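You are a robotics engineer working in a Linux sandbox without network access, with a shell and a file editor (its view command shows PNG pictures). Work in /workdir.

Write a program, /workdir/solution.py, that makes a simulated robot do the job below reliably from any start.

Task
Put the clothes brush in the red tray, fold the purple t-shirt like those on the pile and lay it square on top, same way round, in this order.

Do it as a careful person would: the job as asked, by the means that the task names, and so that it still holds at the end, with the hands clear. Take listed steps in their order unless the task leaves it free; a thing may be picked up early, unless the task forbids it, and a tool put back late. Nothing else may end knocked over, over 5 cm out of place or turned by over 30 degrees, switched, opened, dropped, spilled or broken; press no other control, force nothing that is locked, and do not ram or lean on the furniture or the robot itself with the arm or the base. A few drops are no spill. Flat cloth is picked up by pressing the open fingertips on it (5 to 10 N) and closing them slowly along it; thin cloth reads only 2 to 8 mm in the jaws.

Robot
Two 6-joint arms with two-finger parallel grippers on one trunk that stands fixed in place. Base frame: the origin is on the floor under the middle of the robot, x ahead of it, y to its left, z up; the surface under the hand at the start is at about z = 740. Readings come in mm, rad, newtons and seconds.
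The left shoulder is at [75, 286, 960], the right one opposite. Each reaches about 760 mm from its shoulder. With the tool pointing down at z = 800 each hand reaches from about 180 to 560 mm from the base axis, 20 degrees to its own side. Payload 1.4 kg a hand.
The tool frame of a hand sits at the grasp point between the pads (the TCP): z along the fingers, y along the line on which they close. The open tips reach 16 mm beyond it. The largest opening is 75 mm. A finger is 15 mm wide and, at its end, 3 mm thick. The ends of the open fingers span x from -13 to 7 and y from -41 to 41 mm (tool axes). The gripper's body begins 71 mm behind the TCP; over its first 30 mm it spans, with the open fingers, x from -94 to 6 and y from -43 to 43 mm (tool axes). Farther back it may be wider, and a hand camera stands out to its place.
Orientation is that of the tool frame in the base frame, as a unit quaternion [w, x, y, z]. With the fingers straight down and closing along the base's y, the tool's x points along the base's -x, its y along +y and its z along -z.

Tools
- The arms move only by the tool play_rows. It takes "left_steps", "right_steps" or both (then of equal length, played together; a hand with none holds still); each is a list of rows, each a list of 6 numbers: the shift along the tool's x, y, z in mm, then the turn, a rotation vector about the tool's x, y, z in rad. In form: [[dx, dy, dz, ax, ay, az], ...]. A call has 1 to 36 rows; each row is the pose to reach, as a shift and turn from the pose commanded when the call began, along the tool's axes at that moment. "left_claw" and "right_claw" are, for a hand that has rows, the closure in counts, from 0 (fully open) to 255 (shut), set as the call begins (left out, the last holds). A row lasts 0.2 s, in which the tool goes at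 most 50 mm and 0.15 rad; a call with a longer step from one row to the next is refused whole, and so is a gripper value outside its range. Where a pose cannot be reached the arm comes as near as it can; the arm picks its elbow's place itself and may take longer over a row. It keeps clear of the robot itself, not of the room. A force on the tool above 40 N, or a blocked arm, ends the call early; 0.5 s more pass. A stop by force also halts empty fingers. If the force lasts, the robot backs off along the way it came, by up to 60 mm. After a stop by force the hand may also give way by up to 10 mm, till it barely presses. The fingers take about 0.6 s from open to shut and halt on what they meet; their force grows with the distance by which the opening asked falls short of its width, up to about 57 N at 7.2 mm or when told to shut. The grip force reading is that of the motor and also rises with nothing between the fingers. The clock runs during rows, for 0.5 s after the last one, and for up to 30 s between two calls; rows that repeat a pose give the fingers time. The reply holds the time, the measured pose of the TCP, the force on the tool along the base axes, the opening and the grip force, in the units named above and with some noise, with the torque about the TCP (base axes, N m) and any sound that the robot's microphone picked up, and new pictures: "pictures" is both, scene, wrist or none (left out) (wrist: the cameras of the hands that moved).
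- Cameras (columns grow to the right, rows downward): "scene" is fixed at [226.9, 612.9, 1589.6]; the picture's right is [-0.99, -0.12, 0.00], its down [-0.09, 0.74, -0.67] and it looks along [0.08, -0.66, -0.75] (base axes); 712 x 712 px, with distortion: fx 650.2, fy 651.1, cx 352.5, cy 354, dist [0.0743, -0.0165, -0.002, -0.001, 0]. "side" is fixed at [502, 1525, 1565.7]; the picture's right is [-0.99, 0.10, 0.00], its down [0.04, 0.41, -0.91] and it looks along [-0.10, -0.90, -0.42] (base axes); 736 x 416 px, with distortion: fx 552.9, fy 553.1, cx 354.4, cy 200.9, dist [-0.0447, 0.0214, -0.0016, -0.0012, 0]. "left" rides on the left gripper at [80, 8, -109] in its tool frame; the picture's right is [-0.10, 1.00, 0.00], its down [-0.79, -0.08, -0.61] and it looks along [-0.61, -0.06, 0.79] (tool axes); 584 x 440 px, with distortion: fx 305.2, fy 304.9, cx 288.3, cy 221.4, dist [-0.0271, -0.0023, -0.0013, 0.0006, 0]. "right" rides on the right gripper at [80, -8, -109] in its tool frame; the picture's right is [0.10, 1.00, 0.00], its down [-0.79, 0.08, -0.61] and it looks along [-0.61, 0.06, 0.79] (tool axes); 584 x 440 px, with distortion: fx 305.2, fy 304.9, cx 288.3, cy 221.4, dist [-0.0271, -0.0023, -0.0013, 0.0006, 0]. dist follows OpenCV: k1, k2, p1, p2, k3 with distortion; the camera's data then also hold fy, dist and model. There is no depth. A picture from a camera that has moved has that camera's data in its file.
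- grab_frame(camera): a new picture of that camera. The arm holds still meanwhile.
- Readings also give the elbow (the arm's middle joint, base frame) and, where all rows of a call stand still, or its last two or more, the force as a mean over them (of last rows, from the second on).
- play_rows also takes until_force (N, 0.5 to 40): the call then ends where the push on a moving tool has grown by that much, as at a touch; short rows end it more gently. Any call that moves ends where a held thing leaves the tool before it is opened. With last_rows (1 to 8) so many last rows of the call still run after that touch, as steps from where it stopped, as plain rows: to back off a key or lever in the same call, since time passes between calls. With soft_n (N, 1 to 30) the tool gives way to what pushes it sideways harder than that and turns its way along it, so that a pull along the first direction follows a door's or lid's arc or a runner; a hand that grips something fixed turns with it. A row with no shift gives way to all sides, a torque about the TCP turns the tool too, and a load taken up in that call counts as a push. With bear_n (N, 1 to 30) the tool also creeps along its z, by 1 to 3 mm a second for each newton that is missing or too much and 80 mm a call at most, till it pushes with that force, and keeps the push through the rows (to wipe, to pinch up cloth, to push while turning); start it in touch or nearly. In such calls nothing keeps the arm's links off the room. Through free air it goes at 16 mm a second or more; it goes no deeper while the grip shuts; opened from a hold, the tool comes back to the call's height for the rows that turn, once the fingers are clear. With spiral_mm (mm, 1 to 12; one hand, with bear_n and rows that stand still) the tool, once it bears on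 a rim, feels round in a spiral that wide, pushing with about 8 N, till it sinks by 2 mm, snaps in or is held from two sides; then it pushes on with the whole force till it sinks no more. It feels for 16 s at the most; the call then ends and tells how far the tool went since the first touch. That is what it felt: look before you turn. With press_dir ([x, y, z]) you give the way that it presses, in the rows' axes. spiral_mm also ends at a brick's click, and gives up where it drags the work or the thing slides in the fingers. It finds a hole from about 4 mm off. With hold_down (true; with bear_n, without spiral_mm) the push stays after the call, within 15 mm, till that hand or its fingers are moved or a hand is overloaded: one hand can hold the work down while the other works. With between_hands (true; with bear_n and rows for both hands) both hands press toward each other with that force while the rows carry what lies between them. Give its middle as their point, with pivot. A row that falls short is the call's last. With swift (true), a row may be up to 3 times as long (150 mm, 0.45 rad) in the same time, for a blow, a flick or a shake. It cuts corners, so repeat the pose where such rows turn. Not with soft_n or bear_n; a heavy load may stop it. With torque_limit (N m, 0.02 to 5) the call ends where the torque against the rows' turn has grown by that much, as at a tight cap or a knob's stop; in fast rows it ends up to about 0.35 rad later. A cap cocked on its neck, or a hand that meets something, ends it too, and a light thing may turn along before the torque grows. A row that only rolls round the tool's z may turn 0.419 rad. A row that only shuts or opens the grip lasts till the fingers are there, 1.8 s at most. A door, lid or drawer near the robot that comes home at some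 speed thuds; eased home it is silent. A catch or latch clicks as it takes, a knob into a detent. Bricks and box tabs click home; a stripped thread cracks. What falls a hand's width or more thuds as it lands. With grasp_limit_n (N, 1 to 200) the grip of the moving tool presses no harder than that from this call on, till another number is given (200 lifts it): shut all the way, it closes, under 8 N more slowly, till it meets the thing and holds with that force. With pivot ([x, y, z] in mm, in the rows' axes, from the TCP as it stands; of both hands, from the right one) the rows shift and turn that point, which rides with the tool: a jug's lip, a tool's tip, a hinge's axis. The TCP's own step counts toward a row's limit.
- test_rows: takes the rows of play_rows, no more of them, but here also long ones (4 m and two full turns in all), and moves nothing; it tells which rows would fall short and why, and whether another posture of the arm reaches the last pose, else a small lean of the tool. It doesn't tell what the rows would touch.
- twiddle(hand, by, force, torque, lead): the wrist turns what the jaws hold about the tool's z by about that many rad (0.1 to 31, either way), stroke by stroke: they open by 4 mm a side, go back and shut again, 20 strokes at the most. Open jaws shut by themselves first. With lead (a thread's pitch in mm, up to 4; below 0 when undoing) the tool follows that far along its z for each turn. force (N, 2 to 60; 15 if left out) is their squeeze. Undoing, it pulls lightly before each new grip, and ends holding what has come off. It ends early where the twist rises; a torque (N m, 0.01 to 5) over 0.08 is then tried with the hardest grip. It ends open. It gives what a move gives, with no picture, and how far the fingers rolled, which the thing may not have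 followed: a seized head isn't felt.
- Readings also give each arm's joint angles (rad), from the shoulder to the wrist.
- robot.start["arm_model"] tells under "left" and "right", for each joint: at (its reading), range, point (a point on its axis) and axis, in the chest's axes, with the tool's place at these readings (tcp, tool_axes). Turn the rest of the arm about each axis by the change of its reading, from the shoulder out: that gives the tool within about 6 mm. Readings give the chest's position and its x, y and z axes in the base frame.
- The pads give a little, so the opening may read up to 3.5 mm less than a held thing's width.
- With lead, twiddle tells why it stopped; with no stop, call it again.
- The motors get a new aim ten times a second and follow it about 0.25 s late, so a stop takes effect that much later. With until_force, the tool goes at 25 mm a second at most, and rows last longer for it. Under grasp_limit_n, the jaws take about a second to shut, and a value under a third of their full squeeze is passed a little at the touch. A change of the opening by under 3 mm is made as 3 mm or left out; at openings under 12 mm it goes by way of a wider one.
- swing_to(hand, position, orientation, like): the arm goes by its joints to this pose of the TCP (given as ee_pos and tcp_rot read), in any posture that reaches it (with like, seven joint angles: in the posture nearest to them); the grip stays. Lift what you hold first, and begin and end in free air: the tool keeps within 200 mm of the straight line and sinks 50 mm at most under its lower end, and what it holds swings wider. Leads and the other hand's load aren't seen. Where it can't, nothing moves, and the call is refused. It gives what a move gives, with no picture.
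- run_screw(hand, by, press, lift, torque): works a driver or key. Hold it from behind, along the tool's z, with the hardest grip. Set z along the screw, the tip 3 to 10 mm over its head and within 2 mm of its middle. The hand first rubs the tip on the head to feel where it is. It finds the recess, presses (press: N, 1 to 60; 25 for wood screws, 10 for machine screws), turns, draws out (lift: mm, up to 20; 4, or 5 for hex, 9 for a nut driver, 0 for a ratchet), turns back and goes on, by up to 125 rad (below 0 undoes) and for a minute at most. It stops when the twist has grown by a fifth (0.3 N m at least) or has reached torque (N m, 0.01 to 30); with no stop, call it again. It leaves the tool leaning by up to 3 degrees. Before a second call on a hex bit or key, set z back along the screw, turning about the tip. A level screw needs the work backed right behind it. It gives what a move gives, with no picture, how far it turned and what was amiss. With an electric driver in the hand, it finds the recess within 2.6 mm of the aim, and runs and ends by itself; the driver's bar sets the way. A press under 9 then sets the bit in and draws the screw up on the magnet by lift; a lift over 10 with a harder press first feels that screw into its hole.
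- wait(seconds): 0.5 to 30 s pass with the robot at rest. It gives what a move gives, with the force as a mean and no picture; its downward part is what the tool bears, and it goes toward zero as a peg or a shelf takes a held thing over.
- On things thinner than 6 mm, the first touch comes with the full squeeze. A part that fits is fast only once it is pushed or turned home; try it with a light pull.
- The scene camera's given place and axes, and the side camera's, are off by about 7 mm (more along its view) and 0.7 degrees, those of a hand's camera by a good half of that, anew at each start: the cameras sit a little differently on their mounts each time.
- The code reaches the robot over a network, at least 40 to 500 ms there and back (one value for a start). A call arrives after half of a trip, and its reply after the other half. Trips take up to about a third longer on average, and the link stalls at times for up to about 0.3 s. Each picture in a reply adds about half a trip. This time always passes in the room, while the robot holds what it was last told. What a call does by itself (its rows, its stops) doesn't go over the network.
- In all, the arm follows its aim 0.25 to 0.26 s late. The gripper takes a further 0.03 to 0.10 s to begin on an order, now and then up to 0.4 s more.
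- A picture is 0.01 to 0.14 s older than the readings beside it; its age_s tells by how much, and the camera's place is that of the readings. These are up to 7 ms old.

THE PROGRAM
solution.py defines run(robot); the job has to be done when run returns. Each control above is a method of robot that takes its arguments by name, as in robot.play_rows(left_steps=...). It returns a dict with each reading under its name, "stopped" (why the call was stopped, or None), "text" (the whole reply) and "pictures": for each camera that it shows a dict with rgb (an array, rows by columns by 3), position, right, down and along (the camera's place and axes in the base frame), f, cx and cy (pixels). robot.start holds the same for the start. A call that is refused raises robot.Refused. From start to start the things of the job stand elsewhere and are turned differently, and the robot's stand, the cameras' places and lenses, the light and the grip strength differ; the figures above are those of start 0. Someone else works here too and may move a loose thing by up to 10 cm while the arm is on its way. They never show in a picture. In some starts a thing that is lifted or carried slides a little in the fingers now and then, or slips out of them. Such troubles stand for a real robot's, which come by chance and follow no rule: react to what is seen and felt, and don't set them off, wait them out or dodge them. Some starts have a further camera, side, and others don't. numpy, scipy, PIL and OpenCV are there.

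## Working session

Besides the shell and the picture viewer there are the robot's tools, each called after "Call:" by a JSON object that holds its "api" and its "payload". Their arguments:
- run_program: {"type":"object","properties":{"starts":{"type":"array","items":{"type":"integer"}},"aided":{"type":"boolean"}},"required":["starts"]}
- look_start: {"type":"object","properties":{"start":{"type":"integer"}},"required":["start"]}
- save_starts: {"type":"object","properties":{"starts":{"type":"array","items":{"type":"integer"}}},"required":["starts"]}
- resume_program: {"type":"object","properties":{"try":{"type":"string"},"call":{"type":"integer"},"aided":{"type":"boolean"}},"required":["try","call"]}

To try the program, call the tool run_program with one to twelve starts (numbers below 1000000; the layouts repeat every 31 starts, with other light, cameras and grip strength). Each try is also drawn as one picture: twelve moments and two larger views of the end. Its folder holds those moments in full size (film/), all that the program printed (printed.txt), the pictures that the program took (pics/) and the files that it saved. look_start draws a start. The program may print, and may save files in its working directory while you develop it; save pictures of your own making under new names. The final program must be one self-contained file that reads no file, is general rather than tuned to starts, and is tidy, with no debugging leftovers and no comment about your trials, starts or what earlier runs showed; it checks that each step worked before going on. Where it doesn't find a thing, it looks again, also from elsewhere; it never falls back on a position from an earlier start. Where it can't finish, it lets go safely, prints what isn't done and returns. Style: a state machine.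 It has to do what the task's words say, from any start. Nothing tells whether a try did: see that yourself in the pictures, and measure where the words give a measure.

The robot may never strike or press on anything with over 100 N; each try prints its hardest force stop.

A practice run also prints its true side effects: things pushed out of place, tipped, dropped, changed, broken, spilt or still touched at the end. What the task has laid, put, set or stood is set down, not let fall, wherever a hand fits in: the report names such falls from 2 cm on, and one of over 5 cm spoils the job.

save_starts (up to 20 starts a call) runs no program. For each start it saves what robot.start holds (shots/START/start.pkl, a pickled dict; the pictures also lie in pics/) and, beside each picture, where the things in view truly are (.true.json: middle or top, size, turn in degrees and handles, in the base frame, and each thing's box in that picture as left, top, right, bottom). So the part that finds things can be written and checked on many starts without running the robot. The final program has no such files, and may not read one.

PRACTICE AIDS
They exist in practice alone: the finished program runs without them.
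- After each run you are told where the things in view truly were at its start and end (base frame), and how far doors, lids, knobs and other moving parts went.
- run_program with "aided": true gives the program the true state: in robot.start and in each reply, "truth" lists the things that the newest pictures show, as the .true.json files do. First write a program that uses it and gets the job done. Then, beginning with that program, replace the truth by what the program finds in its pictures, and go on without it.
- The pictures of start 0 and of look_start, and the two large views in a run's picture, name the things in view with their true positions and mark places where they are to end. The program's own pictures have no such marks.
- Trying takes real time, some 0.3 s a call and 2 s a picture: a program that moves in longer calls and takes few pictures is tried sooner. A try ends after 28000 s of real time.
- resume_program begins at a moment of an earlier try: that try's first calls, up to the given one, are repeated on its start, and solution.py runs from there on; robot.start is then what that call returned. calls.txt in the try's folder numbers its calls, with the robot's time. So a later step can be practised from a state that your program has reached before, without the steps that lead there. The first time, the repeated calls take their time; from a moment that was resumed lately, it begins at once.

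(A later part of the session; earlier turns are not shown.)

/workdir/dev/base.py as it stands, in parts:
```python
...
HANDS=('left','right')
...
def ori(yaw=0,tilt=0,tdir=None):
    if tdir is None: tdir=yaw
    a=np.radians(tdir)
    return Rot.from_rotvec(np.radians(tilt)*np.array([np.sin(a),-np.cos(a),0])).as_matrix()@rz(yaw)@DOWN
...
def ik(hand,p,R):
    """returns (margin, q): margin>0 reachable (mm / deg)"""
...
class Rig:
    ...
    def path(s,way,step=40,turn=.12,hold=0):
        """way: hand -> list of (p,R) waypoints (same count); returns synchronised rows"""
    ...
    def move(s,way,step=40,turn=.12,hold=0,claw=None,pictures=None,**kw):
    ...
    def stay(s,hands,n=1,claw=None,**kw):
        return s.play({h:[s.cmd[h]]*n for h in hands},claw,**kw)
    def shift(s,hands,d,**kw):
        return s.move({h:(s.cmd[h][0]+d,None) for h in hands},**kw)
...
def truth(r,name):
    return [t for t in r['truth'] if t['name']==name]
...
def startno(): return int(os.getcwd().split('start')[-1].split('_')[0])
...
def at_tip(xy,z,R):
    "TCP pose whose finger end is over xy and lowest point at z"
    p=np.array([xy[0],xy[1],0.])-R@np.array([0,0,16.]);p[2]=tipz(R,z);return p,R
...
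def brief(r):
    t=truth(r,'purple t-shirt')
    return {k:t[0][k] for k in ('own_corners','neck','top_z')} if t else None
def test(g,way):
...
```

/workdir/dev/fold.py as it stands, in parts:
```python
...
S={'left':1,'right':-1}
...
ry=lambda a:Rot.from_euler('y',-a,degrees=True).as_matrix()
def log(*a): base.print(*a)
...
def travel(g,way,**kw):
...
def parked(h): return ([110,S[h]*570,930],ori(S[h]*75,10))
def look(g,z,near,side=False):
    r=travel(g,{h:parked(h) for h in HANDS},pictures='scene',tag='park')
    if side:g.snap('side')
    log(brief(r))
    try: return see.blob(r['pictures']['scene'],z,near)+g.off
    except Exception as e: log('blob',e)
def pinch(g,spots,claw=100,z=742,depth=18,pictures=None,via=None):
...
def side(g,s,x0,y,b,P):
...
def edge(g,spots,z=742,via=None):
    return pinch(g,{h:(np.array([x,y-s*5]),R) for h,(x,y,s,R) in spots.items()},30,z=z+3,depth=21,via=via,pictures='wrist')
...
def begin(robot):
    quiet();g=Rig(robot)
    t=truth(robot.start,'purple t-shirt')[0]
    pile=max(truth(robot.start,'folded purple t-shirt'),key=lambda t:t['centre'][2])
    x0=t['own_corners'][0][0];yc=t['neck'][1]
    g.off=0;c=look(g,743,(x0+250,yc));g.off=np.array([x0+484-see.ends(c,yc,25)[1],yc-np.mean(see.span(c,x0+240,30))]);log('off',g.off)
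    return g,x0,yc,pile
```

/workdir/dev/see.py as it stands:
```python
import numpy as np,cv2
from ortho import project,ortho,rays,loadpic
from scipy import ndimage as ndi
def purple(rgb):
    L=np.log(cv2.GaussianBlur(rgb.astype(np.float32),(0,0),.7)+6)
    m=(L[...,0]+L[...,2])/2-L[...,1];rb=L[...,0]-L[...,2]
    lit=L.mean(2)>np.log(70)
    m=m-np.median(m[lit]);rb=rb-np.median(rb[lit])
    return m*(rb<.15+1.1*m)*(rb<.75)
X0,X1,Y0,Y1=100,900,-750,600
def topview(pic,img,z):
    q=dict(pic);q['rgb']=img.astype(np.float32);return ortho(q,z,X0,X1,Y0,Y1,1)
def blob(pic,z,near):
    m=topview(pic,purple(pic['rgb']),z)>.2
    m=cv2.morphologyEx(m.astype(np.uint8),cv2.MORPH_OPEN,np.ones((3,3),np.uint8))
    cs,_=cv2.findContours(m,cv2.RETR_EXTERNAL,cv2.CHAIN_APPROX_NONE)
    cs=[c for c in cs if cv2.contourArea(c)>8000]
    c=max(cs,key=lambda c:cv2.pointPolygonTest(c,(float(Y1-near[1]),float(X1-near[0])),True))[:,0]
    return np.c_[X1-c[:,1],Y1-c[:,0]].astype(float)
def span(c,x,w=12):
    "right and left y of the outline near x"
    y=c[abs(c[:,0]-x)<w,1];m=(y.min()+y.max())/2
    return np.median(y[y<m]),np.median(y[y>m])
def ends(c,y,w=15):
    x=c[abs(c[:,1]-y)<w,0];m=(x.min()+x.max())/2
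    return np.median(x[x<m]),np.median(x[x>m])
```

View /workdir/view/a.png

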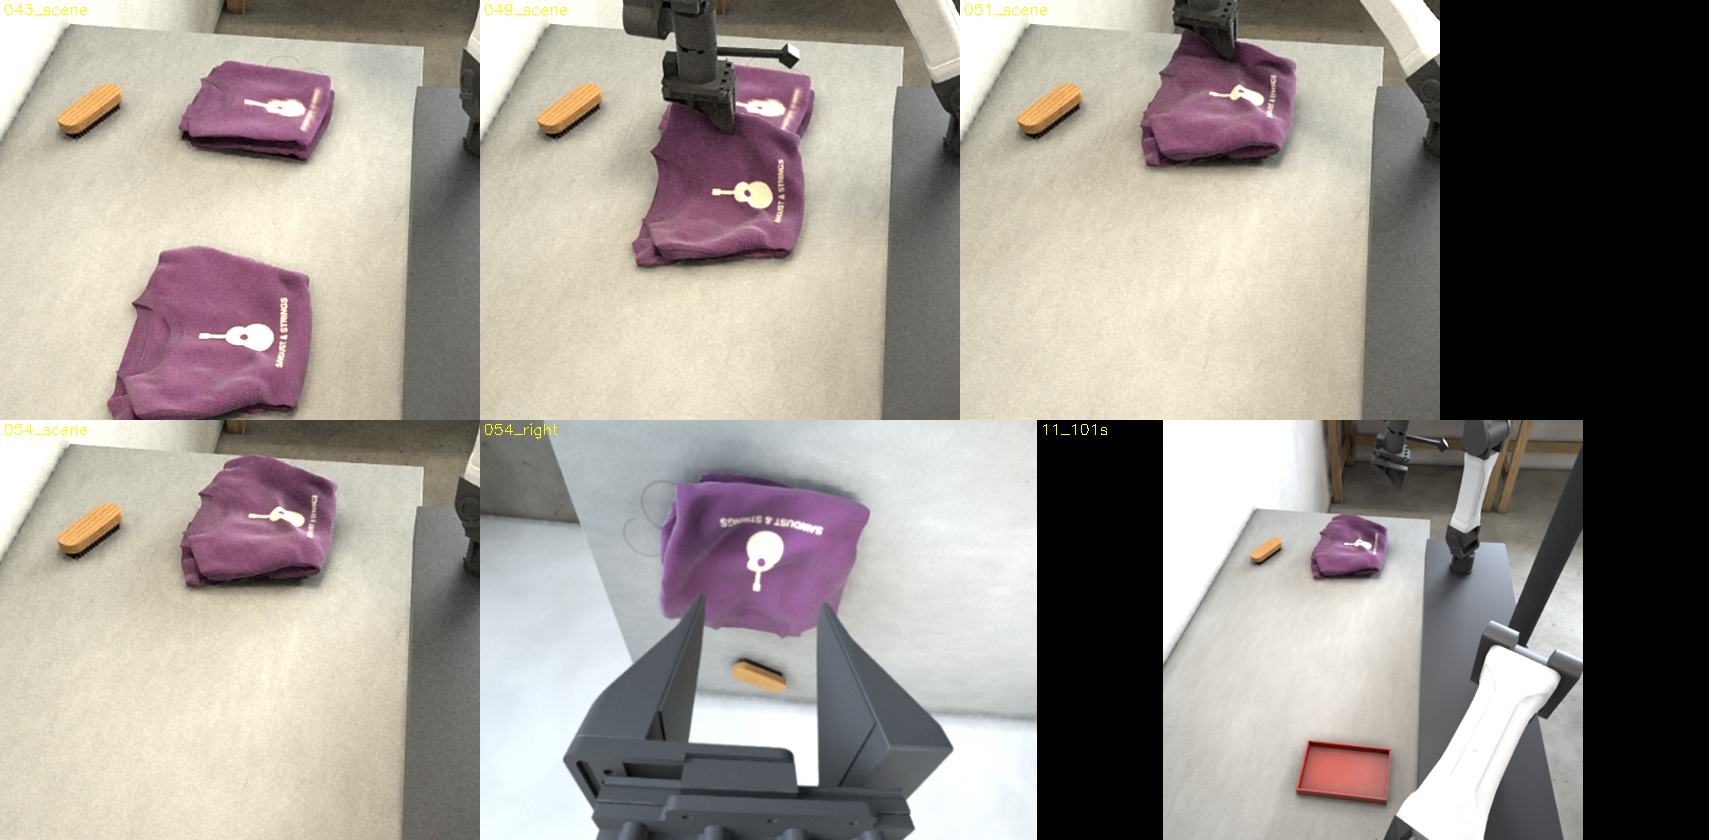

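View /workdir/view/b.png

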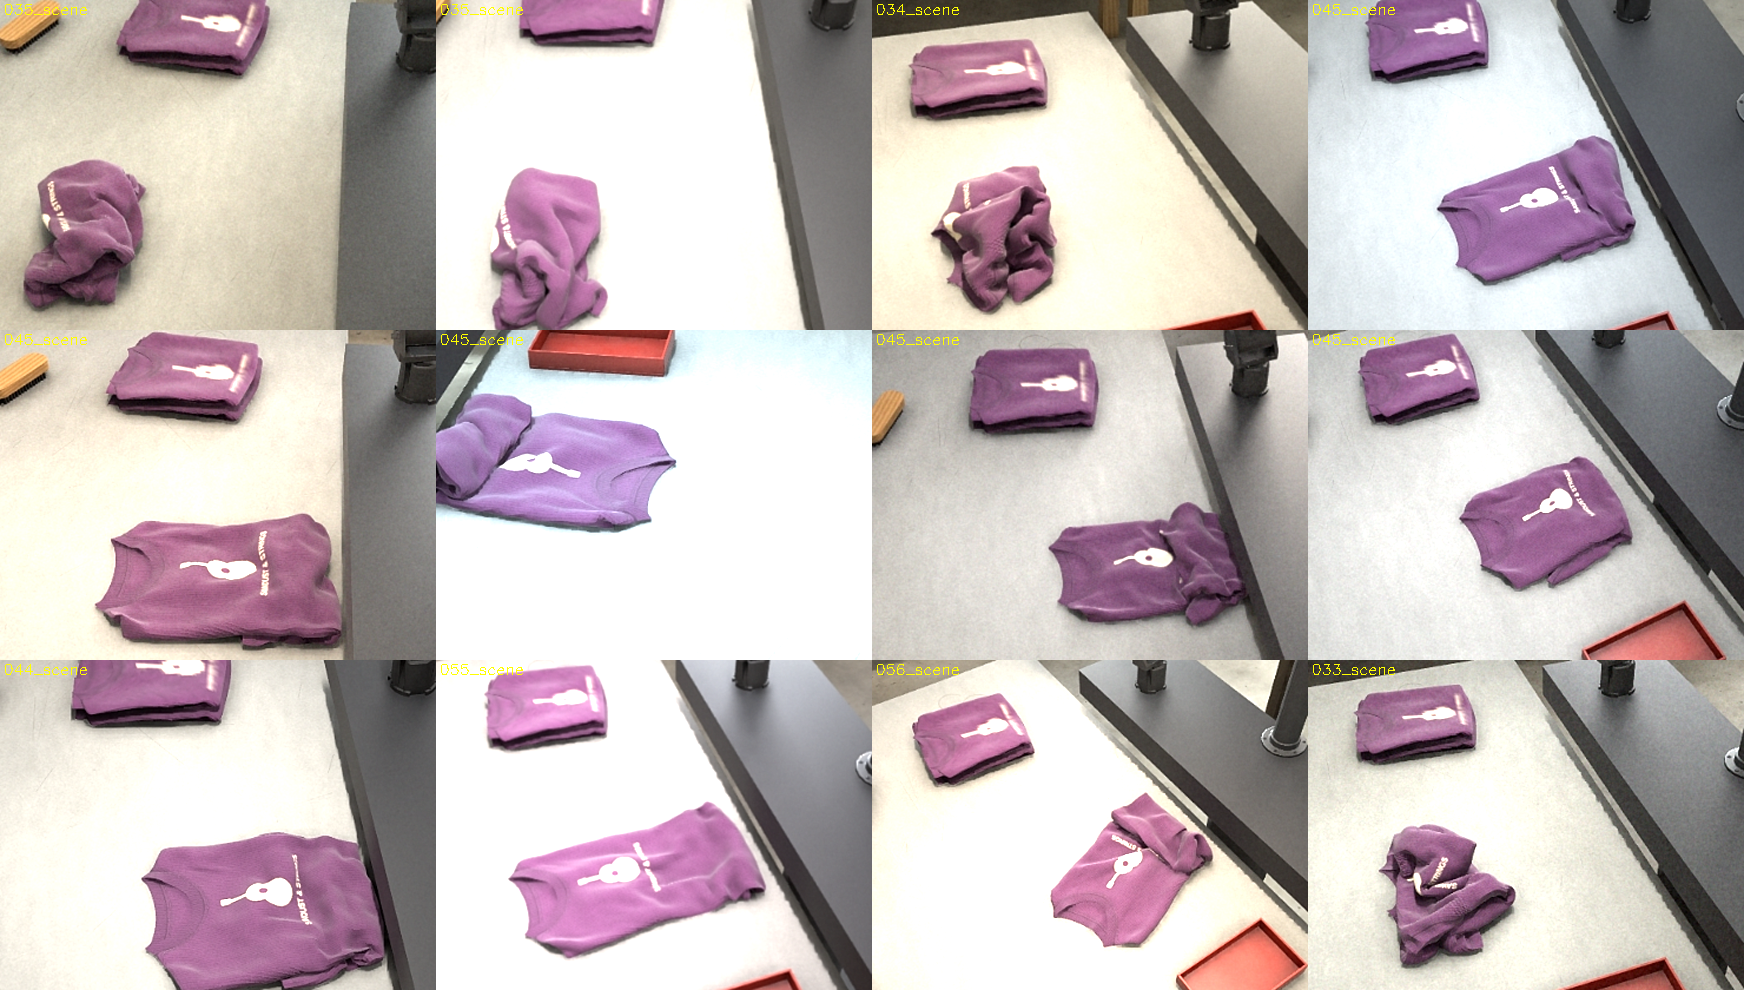

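```bash
cd /workdir; python -c "
import json
for t in json.load(open('shots/0/pics/000_scene.true.json'))['things']: print(t)"; tail -5 runs/013_start248/log.txt | cut -c1-600; ls runs/013_start248; cat runs/013_start248/printed.txt | tail; sed -n 1,200p runs/013_start248/log.txt | cut -c1-170 | head -70
```

```text
{'name': 'clothes brush', 'centre': [711.0, -438.0, 757.0], 'size': [44.0, 130.0, 34.0], 'yaw': -27.0, 'tilt': 0, 'foot_top_z': [740.0, 774.0], 'box': [147, 199, 202, 246]}
{'name': 'red tray', 'top': [315.0, 295.0, 744.0], 'size': [102.0, 182.0], 'yaw': -90.0}
{'name': 'purple t-shirt', 'centre': [444.0, -40.0, 742.0], 'corners': [[184.0, -222.0, 743.0], [571.0, -315.0, 743.0], [571.0, 234.0, 743.0], [184.0, 142.0, 742.0]], 'top_z': 747.0, 'own_corners': [[184.0, 142.0, 742.0], [184.0, -222.0, 743.0], [571.0, -315.0, 743.0], [571.0, 234.0, 743.0]], 'lies_open': 1.0, 'neck': [668.0, -40.0, 742.0], 'box': [110, 270, 427, 541]}
{'name': 'folded purple t-shirt', 'centre': [428.0, -477.0, 771.0], 'size': [215.0, 244.0, 21.0], 'yaw': -96.0, 'tilt': 0, 'foot_top_z': [761.0, 781.0], 'box': [248, 214, 366, 248]}
{'name': 'folded purple t-shirt', 'centre': [425.0, -478.0, 750.0], 'size': [215.0, 244.0, 21.0], 'yaw': -99.0, 'tilt': 0, 'foot_top_z': [738.0, 762.0], 'box': [251, 233, 373, 260]}
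{'name': 'red tray', 'centre': [315.0, 295.0, 754.0], 'size': [110.0, 190.0, 28.0], 'yaw': -90.0, 'tilt': 0, 'foot_top_z': [740.0, 768.0], 'box': [225, 541, 387, 653]}
[39]  t=107.3 real=12.8 stop=None
    right pos [ 409.6 -583.5  862.9] err [ -7.    2.2 -13.1] rot [-0.7  3.5  0.1] F [-7.2  4.8 -2.5] w 57.8 0.1
[40]  t=108.9 real=5.8 stop=None
    right pos [ 449.  -480.2 1007.6] err [  1.1  -1.1 -12.4] rot [-1.8  3.5 -0.3] F [ 0.7 -1.  -0.6] w 57.8 0.1
{'own_corners': [[483.0, -347.0, 752.0], [393.0, -550.0, 797.0], [482.0, -442.0, 789.0], [484.0, -439.0, 762.0]], 'neck': [522.0, -499.0, 784.0], 'top_z': 828.0}
calls.txt
film
film.png
log.txt
pics
printed.txt
solution.py
[1] park t=3.6 real=7.9 stop=None
    left pos [109.5 569.6 929.6] err [-0.5 -0.4 -0.4] rot [-0.2  0.1 -0.1] F [0.5 1.8 0.3] w 75.1 0.1
    right pos [ 110.6 -570.3  929.8] err [ 0.6 -0.3 -0.2] rot [0.3 0.1 0.8] F [ 1.5 -3.6  0.8] w 75.1 0.1
{'own_corners': [[184.0, 142.0, 742.0], [184.0, -222.0, 743.0], [571.0, -315.0, 743.0], [571.0, 234.0, 743.0]], 'neck': [668.0, -40.0, 742.0], 'top_z': 747.0}
off [ 8. 17.]
{'H': 190, 'uf': 458, 'un': 24, 'yaw': -12, 'v': 104, 'in': 20}
[2] hover t=8.8 real=7.3 stop=None
    left pos [632.4  67.9 774. ] err [-0.5  0.2  3.1] rot [0.1 0.3 0. ] F [-0.1  1.   0.6] w 46.1 0.0
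    right pos [211.   64.6 773. ] err [1.1 1.  2.3] rot [ 0.1 -0.7  0.1] F [1.4 0.4 0.7] w 46.1 0.1
[3] press t=9.9 real=18.0 stop=None
    left pos [638.6  64.6 757.5] err [ 5.7 -3.1 16.6] rot [-0.6 -1.4 -0.1] F [-3.3  1.   2.6] w 46.1 0.0
    right pos [210.2  64.  762.9] err [ 0.3  0.4 22.2] rot [-0.  -0.1  0.2] F [-0.1 -2.2  9.2] w 46.1 0.3
    > right hand out of reach, approached as far as the arm can: row 3 (row 3: the arm would meet the robot's body; short by 4.0 mm and 0.0 rad)
   moments {'left': array([-0.03, -0.09,  0.04]), 'right': array([ 0.12, -0.13,  0.08])}
[4] pinch t=12.7 real=74.6 stop=None
    left pos [639.9  62.7 757.5] err [ 1.3 -1.9  0. ] rot [-0.7 -0.4  0. ] F [0.2 0.7 3.5] w 3.2 35.9
    right pos [211.2  67.7 763. ] err [1.  3.7 0.1] rot [ 1.1  0.5 -0.3] F [2.6 0.8 8.2] w 3.4 32.7
[5] up t=15.3 real=67.6 stop=None
    left pos [624.6 -93.1 911.9] err [ -5.2   4.4 -32.6] rot [1.6 3.3 0.2] F [-1.5  0.8 -0.6] w 3.2 35.7
    right pos [ 210.2 -112.2  925.5] err [  0.3  -0.4 -22.6] rot [-1.  -0.1 -0.3] F [ 0.8  0.5 -1.2] w 3.4 32.2
[6] down t=18.3 real=72.9 stop=None
    left pos [630.6  86.4 759.6] err [-2.6 -5.8 -5.5] rot [-0.5  0.1 -0.5] F [ 5.2 -3.3  0.6] w 3.2 35.7
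    right pos [211.2  88.2 764.6] err [ 1.3  0.1 -0.2] rot [ 1.3  0.8 -0.3] F [-1.3 -5.9  8.2] w 3.4 32.4
[7] open t=19.3 real=24.6 stop=None
    left pos [632.3  91.4 758.2] err [-0.9 -0.8 -6.9] rot [-0.6  0.1 -0.3] F [-1.9  0.2  2.5] w 45.7 0.3
    right pos [214.4 103.4 766.7] err [ 4.5 15.3  1.9] rot [ 3.8 -0.3 -0.3] F [0.5 1.2 8.2] w 46.1 0.1
[8] away t=21.7 real=22.3 stop=None
    left pos [480.7 331.2 889.9] err [  0.7   1.2 -10.1] rot [0.6 1.3 0.3] F [ 1.9  0.1 -0.7] w 45.7 0.0
    right pos [ 289.6 -118.5  859.7] err [ -0.4   1.5 -20.3] rot [ 0.5  0.  -0.2] F [3.  2.3 0.2] w 46.1 0.0
[9] park t=24.9 real=7.9 stop=None
    left pos [109.6 572.  930.8] err [-0.4  2.   0.8] rot [0.8 1.2 0.1] F [ 0.4  2.7 -0.2] w 45.7 0.2
    right pos [ 107.7 -570.8  910.4] err [ -2.3  -0.8 -19.6] rot [-0.2  0.2  0.1] F [ 1.5 -2.8  1.2] w 46.1 0.1
{'own_corners': [[180.0, 50.0, 742.0], [181.0, -178.0, 742.0], [568.0, -279.0, 742.0], [566.0, -43.0, 741.0]], 'neck': [664.0, -5.0, 742.0], 'top_z': 766.0}
[10] hover t=29.7 real=11.7 stop=None
    right pos [ 633.4 -103.8  756.5] err [ -0.1  -0.9 -14.7] rot [ 0.2 -0.4 -0. ] F [-3.7 -1.1  1.8] w 46.1 0.0
    left pos [205.5 -97.7 765.7] err [-4.4  1.9 -5. ] rot [ 0.3  1.  -0.2] F [ 0.4 -0.4  0.6] w 45.7 0.1
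[11] press t=30.9 real=25.9 stop=None
    right pos [645.7 -99.  754. ] err [12.2  3.9 12.8] rot [ 1.5 -3.  -0. ] F [-5.5 -2.   6.5] w 46.1 0.1
    left pos [205.1 -98.8 757.7] err [-4.8  0.8 17. ] rot [0.2 1.2 0.1] F [-0.7  1.8  4.8] w 45.9 0.5
    > left hand out of reach, approached as far as the arm can: row 3 (row 3: the arm would meet the robot's body; short by 10.0 mm and 0.0 rad)
   moments {'right': array([-0.08, -0.06,  0.01]), 'left': array([-0.05, -0.07,  0.  ])}
[12] pinch t=33.4 real=72.9 stop=None
    right pos [647.9 -94.8 753.6] err [ 2.2  4.2 -0.4] rot [ 0.7 -0.6  0.5] F [-4.5 -1.7  7.3] w 3.2 34.9
    left pos [ 207.  -101.7  757.7] err [ 1.9 -2.9  0. ] rot [-0.8  0.5  0.2] F [1.  1.6 5.8] w 3.2 35.4
[13] up t=36.0 real=67.3 stop=None
    right pos [624.6  57.9 896.9] err [ -5.5  -4.5 -48.8] rot [-2.1  4.7 -0.3] F [-0.6  0.3 -1. ] w 3.1 34.4
    left pos [209.5  77.9 931. ] err [ -0.4   2.1 -17.1] rot [1.5 0.4 0.1] F [ 0.5 -0.1 -1.1] w 3.1 36.0
[14] down t=39.2 real=105.9 stop=None
    right pos [ 633.2 -100.2  755.8] err [ 0.1 12.7 -9.3] rot [ 1.1 -0.5  1.2] F [2.3 2.5 4. ] w 3.1 34.6
    left pos [ 210.7 -108.1  759.8] err [ 0.8  1.  -5. ] rot [-0.4  0.4 -0. ] F [-1.9  5.4  5.1] w 3.2 36.0
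[15] open t=40.4 real=33.3 stop=None
    left pos [ 212.7 -115.6  761.2] err [ 2.8 -6.5 -3.6] rot [-1.6  0.3  0.1] F [ 1.  -0.2  3. ] w 45.2 0.0
    right pos [ 636.9 -110.   756.3] err [ 3.8  2.9 -8.8] rot [ 0.4 -0.8  0. ] F [-0.3  0.1  3.7] w 45.7 0.3
[16] away t=42.8 real=31.8 stop=None
    right pos [ 476.8 -331.   881.4] err [ -3.2  -1.  -18.6] rot [-1.6  2.7 -0.1] F [ 4.5 -0.4 -0.2] w 45.7 0.1
    left pos [290.6 117.7 866.6] err [  0.6  -2.3 -13.4] rot [0.2 0.  0.2] F [ 3.2 -1.7  0.4] w 45.4 0.0
[17] park t=46.0 real=9.2 stop=None
    left pos [109.4 571.4 919.1] err [ -0.6   1.4 -10.9] rot [0.4 0.4 0.1] F [ 0.2  3.6 -0.1] w 45.4 0.2
    right pos [ 109.2 -570.3  937. ] err [-0.8 -0.3  7. ] rot [-1.5  3.1 -0.1] F [ 0.9 -1.6  1.1] w 45.7 0.0
{'own_corners': [[188.0, 50.0, 742.0], [189.0, -48.0, 742.0], [570.0, 1.0, 745.0], [570.0, -53.0, 741.0]], 'neck': [668.0, -20.0, 742.0], 'top_z': 767.0}
widths [np.float64(211.0), np.float64(203.0), np.float64(200.0), np.float64(193.0), np.float64(210.0)]
edges -107.0 93.0
[18] hover t=52.2 real=28.0 stop=None
    left pos [329.9  80.3 765.6] err [ 0.9  0.5 -9.9] rot [-0.   0.   0.2] F [-0.1 -0.7  0.1] w 35.3 0.0
    right pos [318.7 -97.3 762.8] err [-10.3  -3.5 -12.7] rot [-1.   3.   0.1] F [-0.3  0.   0.9] w 35.8 0.1
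[19] press t=53.4 real=25.1 stop=None
    left pos [337.   71.6 756.1] err [ 8.  -8.2 10.6] rot [-2.1 -1.2  0.1] F [-3.6  3.8 17. ] w 35.3 0.4
    right pos [323.1 -91.6 758.1] err [-5.9  2.2 12.6] rot [ 0.4  2.2 -0.4] F [-5.  -6.  23.8] w 35.8 0.2
   moments {'left': array([ 0.16,  0.05, -0.05]), 'right': array([-0.19,  0.11, -0.03])}
[20] pinch t=55.7 real=56.6 stop=None
```

```bash
cd /workdir; cat runs/006_start0/solution.py; grep -v "^    >" runs/006_start0/printed.txt | cut -c1-160 | tail -32; sed -n 1,80p runs/005_start0/solution.py
```

```text
import sys,os
sys.path.insert(0,'/workdir/dev')
from base import *
H='right'
def go(g,pts,**kw):
    return g.move({H:[at_tip(p[:2],p[2],R) for p,R in pts]},**kw)
def look(g): g.snap('scene','side')
def run(robot):
    log=quiet();g=Rig(robot);V=variant();print('variant',V)
    g.move({H:([350,-250,950],ori(0,0))},step=48,turn=.14)
    if V==0:
        R=ori(0)
        pinch(g,{H:(np.array([410,-112]),R)},30,z=745,pictures='wrist')
        go(g,[((410,-120,790),R),((410,-200,815),R),((412,-330,830),R)],step=25,pictures='both');g.snap('side')
        go(g,[((415,-450,825),ori(-6)),((417,-570,800),ori(-6))],step=25,pictures='both')
    if V==1:
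        R=ori(90,0)
        pinch(g,{H:(np.array([315,0]),R)},30,z=745,pictures='wrist')
        go(g,[((315,0,830),R)],step=25,pictures='both');g.snap('side')
        go(g,[((420,-50,1030),ori(90,35,0))],step=25,pictures='both');g.snap('side')
        go(g,[((570,-490,1060),ori(84,50,-10)),((540,-488,1020),ori(84,45,-10)),((325,-466,810),ori(84,10,-10)),((310,-464,795),ori(84,10,-10))],step=25,pictures='both')
    if V==2:
        R=ori(-45+90)
        pinch(g,{H:(np.array([318,-92]),ori(-35))},60,z=745,pictures='wrist')
        R=ori(-35)
        go(g,[((318,-100,790),R),((360,-200,820),R),((400,-330,840),R)],step=25,pictures='both');g.snap('side')
        go(g,[((380,-450,830),R),((305,-555,800),R)],step=25,pictures='both')
    g.stay([H],1,claw=60)
    g.shift([H],[0,0,80])
    g.move({H:(np.array([260,-470,1020]),ori(0,10))},step=48,turn=.14,pictures='both');g.snap('side')
    print(brief(g.last))
variant 0
{'own_corners': [[524.0, -332.0, 752.0], [495.0, -575.0, 783.0], [496.0, -522.0, 788.0], [475.0, -435.0, 786.0]], 'neck': [527.0, -473.0, 786.0], 'top_z': 826.0
import sys,os
sys.path.insert(0,'/workdir/dev')
from base import *
def side(g,s,x0,y,b,claw,H=200):
    far,near=('left','right') if s>0 else ('right','left')
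    pf=np.array([x0+455,y]);pn=np.array([x0+36,y])
    def Rf(xy,z,lo=0):
        yaw=azim(far,xy)
        return ori(yaw,least_tilt(far,np.r_[xy,z+14],yaw,lo,18))
    Rn=ori(s*88,25)
    g.move({far:([430,s*250,930],ori(0,20)),near:([270,-s*130,930],ori(s*70,20))},step=48,turn=.14,tag='pre')
    pinch(g,{far:(pf,Rf(pf,742)),near:(pn,Rn)},claw)
    def way(pts):
        w={far:[],near:[]}
        for v,z in pts:
            f=pf+[0,s*v];n=pn+[0,s*v]
            w[far].append(at_tip(f,742+z,Rf(f,742+z,36)));w[near].append(at_tip(n,742+z,Rn))
        return w
    g.move(way([(0,25),(-.4*H,.55*H),(-H,H)]),step=30,hold=1,tag='up',pictures='scene')
    g.snap('side')
    g.move(way([(-H+30,H-25),(b-25,25),(b,6)]),step=22,tag='down')
    g.stay(HANDS,1,claw=claw,tag='open')
    g.move({h:[(g.cmd[h][0]+[0,0,70],None),w] for h,w in {far:([400,s*400,980],ori(s*20,20)),near:([260,-s*350,980],ori(s*20,10))}.items()},step=48,turn=.14,tag='away')
    park(g,pictures='scene')
    print(truth(g.last,'purple t-shirt'))
    return truth(g.last,'purple t-shirt')[0]
def middle(g,x,ys,claw,H=275):
    sp={'left':(np.array([x,ys+88]),ori(-90,28)),'right':(np.array([x,ys-88]),ori(90,28))}
    g.move({'left':([400,280,930],ori(-50,20)),'right':([400,-280,930],ori(50,20))},step=48,turn=.14,tag='pre')
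    pinch(g,sp,claw,z=746,pictures='both')
    ry=lambda a:Rot.from_euler('y',-a,degrees=True).as_matrix()
    def way(pts): return {h:[at_tip(xy+[u,0],742+z,ry(a)@R) for u,z,a in pts] for h,(xy,R) in sp.items()}
    g.move(way([(0,30,0),(80,150,25),(170,H,50)]),step=30,hold=2,tag='up',pictures='both')
    g.snap('side')
    g.move(way([(140,H-25,45),(-100,35,0),(-130,14,-10)]),step=22,tag='down',pictures='both')
    g.stay(HANDS,1,claw=claw,tag='open')
    g.move({h:[(g.cmd[h][0]+[0,s*30,70],None),([300,s*400,980],ori(0,10))] for h,s in (('left',1),('right',-1))},step=48,turn=.14,tag='away')
    park(g,pictures='scene')
    print(truth(g.last,'purple t-shirt'))
def run(robot):
    g=Rig(robot);V=startno()//31
    t=truth(robot.start,'purple t-shirt')[0]
    x0=t['own_corners'][0][0];yc=t['neck'][1]
    claw=[100,145,175][V]
    t=side(g,1,x0,yc+107,35,claw)
    t=side(g,-1,x0,t['neck'][1]-107,5,claw)
    middle(g,x0+245,t['neck'][1],claw)
```

```bash
cd /workdir; cat > /tmp/t.py <<'E'
import sys;sys.path.insert(0,'/workdir/dev')
from fold import *
for y0 in (-90,0,110):
  for x,z in ((430,746),(480,746),(440,870),(480,1020),(560,1020),(370,880),(240,760),(320,760)):
    row=[]
    for a in (0,15,30,45,60):
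        ms=[]
        for h in HANDS:
            s=S[h];R=ry(a)@ori(-s*90,20);p,R=at_tip((x,y0+s*75),z,R);ms.append(ik(h,p,R)[0])
        row.append(round(min(ms)))
    print(y0,x,z,row)
E
python /tmp/t.py
```

```text
-90 430 746 [46, 47, 39, 28, -1]
-90 480 746 [36, 45, 45, 39, 11]
-90 440 870 [27, 47, 47, 34, 22]
-90 480 1020 [-59, -9, 35, 43, 40]
-90 560 1020 [-118, -64, -6, 40, 37]
-90 370 880 [36, 51, 38, 23, 10]
-90 240 760 [27, 14, 3, -3, -24]
-90 320 760 [45, 29, 16, 6, -27]
0 430 746 [56, 60, 50, 40, 15]
0 480 746 [47, 56, 55, 50, 22]
0 440 870 [32, 54, 58, 46, 34]
0 480 1020 [-25, 14, 40, 52, 47]
0 560 1020 [-87, -29, 32, 48, 43]
0 370 880 [38, 57, 49, 35, 24]
0 240 760 [40, 29, 21, 17, 17]
0 320 760 [55, 42, 30, 23, 10]
110 430 746 [43, 44, 37, 26, -3]
110 480 746 [25, 42, 42, 37, 9]
110 440 870 [24, 44, 44, 33, 20]
110 480 1020 [-69, -19, 32, 41, 38]
110 560 1020 [-126, -73, -17, 38, 36]
110 370 880 [34, 48, 36, 21, 7]
110 240 760 [25, 12, 0, -8, -45]
110 320 760 [43, 28, 13, 3, -37]
```

```bash
cd /workdir; cat >> dev/fold.py <<'E'
def half(g,x,yr,yl,P):
    "under-fold the strip at x; the fold ends near x=P['edge']"
    inset,claw=P['inset'],P['claw'];ym=(yr+yl)/2;dy=np.clip(ym,-20,20)-ym
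    gather=(75-claw*.29)/2;Lh=P['L']-gather;H=Lh+P['dH'];xe=P['edge']+gather*.8;top=xe+Lh+P['drag']
    sp={'left':(np.array([x,yl-inset]),ori(-90+P['skew'],20)),'right':(np.array([x,yr+inset]),ori(90-P['skew'],20))}
    pinch(g,sp,claw,z=746,depth=P['depth'],pictures='wrist',via={h:([x+10,ym+S[h]*170,870],sp[h][1]) for h in HANDS})
    def way(pts): return {h:[at_tip((u,xy[1]+dy*k-S[h]*P['slack']*min(1,k*2)),742+z,ry(a)@ori(-S[h]*90,20)) for u,k,z,a in pts] for h,(xy,R) in sp.items()}
    g.move(way([(x,0,30,0),(x+.4*(top-x),.5,.6*H,22),(top,1,H+18,42)]),step=30,hold=1,tag='up',pictures='both');g.snap('side')
    a=P['pitch']
    g.move(way([(top-35,1,min(H,Lh-10),40),(xe+35,1,45,a),(xe,1,14,a)]),step=22,tag='down',pictures='scene')
    g.stay(HANDS,1,claw=150,tag='open')
    g.move({h:[(g.cmd[h][0]+[-40*a/40,0,14],None),(g.cmd[h][0]+[-40*a/40,S[h]*25,70],None)] for h in HANDS},step=25,tag='out')
    travel(g,{h:([300,S[h]*240,880],ori(-S[h]*50,15)) for h in HANDS},tag='away')
def slide(g,c,pile,P):
    H='right';lo,hi=np.percentile(c,2,axis=0),np.percentile(c,98,axis=0);mid=(lo+hi)/2
    xn,xf=see.ends(c,mid[1],70);x=(xn+xf)/2;yr,yl=see.span(c,x,60);log('packet',xn,xf,yr,yl)
    edge(g,{H:(x,yr+P['bite'],-1,ori(0))})
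    a=pile['yaw']+90;R=ori(a);u=np.array([np.cos(np.radians(a)),np.sin(np.radians(a))]);v=np.array([-u[1],u[0]])
    p=np.array(pile['centre'][:2]);p0=g.read(H)[0];w=(yl-yr)/2-22
    z=P['z']
    pts=[((p0[0],p0[1]-8,790),ori(0)),((*(p+v*230),z-10),R),((*(p+v*130),z),R),((*p,z),R),((*(p-v*(w-30)),815),R),((*(p-v*w),800),R)]
    g.move({H:[at_tip(q[:2],q[2],R) for q,R in pts]},step=25,tag='slide')
    g.stay([H],1,claw=60)
    g.shift([H],[0,0,70])
    travel(g,{H:(np.r_[p-u*165,1020],ori(a,10))},pictures='both');g.snap('side')
E
sed -i "s/('own_corners','neck','top_z')/('own_corners','neck','top_z','lies_open') if k in t[0]/" dev/base.py
cat > solution.py <<'E'
import sys,os
sys.path.insert(0,'/workdir/dev')
from fold import *
def run(robot):
    g,x0,yc,pile=begin(robot);V=startno()//31%12
    P=dict(H=200,uf=458,un=26,yaw=-17,v=108);P['in']=20
    side(g,1,x0,yc+P['v'],25,P)
    t=look(g,745,(x0+250,yc));t=truth(g.last,'purple t-shirt')[0]
    side(g,-1,x0,t['own_corners'][1][1]+182-P['v'],20,P)
    c=look(g,748,(x0+250,yc));log('widths',[np.diff(see.span(c,x0+u))[0] for u in (90,160,245,350,440)])
    t=truth(g.last,'purple t-shirt')[0];x=t['neck'][0]-484+240
    yr,yl=see.span(c,x,60);log('edges',yr,yl)
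    Q=dict(L=240,inset=30,claw=0,depth=22,dH=12,edge=270,drag=20,pitch=35,skew=0,slack=0)
    Q.update([{},dict(inset=45),dict(inset=18),dict(dH=-15),dict(dH=-40),dict(dH=-75,drag=-10),dict(pitch=0),dict(inset=42,depth=32,dH=-15,drag=45),
       dict(claw=60),dict(claw=100,inset=15),dict(skew=35,inset=35),dict(skew=-25,inset=35)][V]);log('variant',Q)
    half(g,x,yr,yl,Q)
    c=look(g,756,(390,0),True)
    slide(g,c,pile,dict(bite=[10,22][V%2],z=[830,850,815][V%3]));log(brief(g.last),truth(g.last,'folded purple t-shirt'))
E
cat > /tmp/t.py <<'E'
import sys;sys.path.insert(0,'/workdir/dev')
from fold import *
import fold,base,pickle
class Fake:
    def __init__(s): s.start=pickle.load(open('/workdir/shots/0/start.pkl','rb'))
class G(Rig):
    def play(s,poses,claw=None,tag='',**kw):
        for h,ps in poses.items():
            m=min(ik(h,*p)[0] for p in ps)
            if m<6: print('LOW',tag,h,round(m))
            s.cmd[h]=ps[-1]
        return {'stopped':None,'text':''}
    def snap(s,*a):pass
    def read(s,h): return s.cmd[h] if hasattr(s,'cmd') else Rig.read(s,h)
fold.log=lambda*a:None
for up in [{},dict(inset=45),dict(inset=18),dict(dH=-75,drag=-10),dict(pitch=0),dict(inset=42,depth=32,dH=-15,drag=45),dict(claw=100,inset=15),dict(skew=35,inset=35),dict(skew=-25,inset=35)]:
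    g=G(Fake());g.cmd={h:(np.array(parked(h)[0],float),parked(h)[1]) for h in HANDS}
    Q=dict(L=240,inset=30,claw=0,depth=22,dH=12,edge=270,drag=20,pitch=35,skew=0,slack=0);Q.update(up);print(up)
    half(g,424,-127,87,Q)
    travel(g,{h:parked(h) for h in HANDS},tag='park')
E
python /tmp/t.py
```

```text
{}
{'inset': 45}
{'inset': 18}
{'dH': -75, 'drag': -10}
{'pitch': 0}
{'inset': 42, 'depth': 32, 'dH': -15, 'drag': 45}
{'claw': 100, 'inset': 15}
{'skew': 35, 'inset': 35}
{'skew': -25, 'inset': 35}
```

```bash
cd /workdir; sed -i "s/ori(-90+P\['skew'\],20)/ori(-90+P['skew'],26)/; s/ori(90-P\['skew'\],20)/ori(90-P['skew'],26)/; s/ry(a)@ori(-S\[h\]\*90,20)/ry(a)@ori(-S[h]*90,26)/" dev/fold.py; grep -n ",26)" dev/fold.py | cut -c1-80; python /tmp/t.py
```

```text
99:    sp={'left':(np.array([x,yl-inset]),ori(-90+P['skew'],26)),'right':(np.arr
101:    def way(pts): return {h:[at_tip((u,xy[1]+dy*k-S[h]*P['slack']*min(1,k*2)
{}
{'inset': 45}
{'inset': 18}
{'dH': -75, 'drag': -10}
{'pitch': 0}
{'inset': 42, 'depth': 32, 'dH': -15, 'drag': 45}
{'claw': 100, 'inset': 15}
{'skew': 35, 'inset': 35}
{'skew': -25, 'inset': 35}
```

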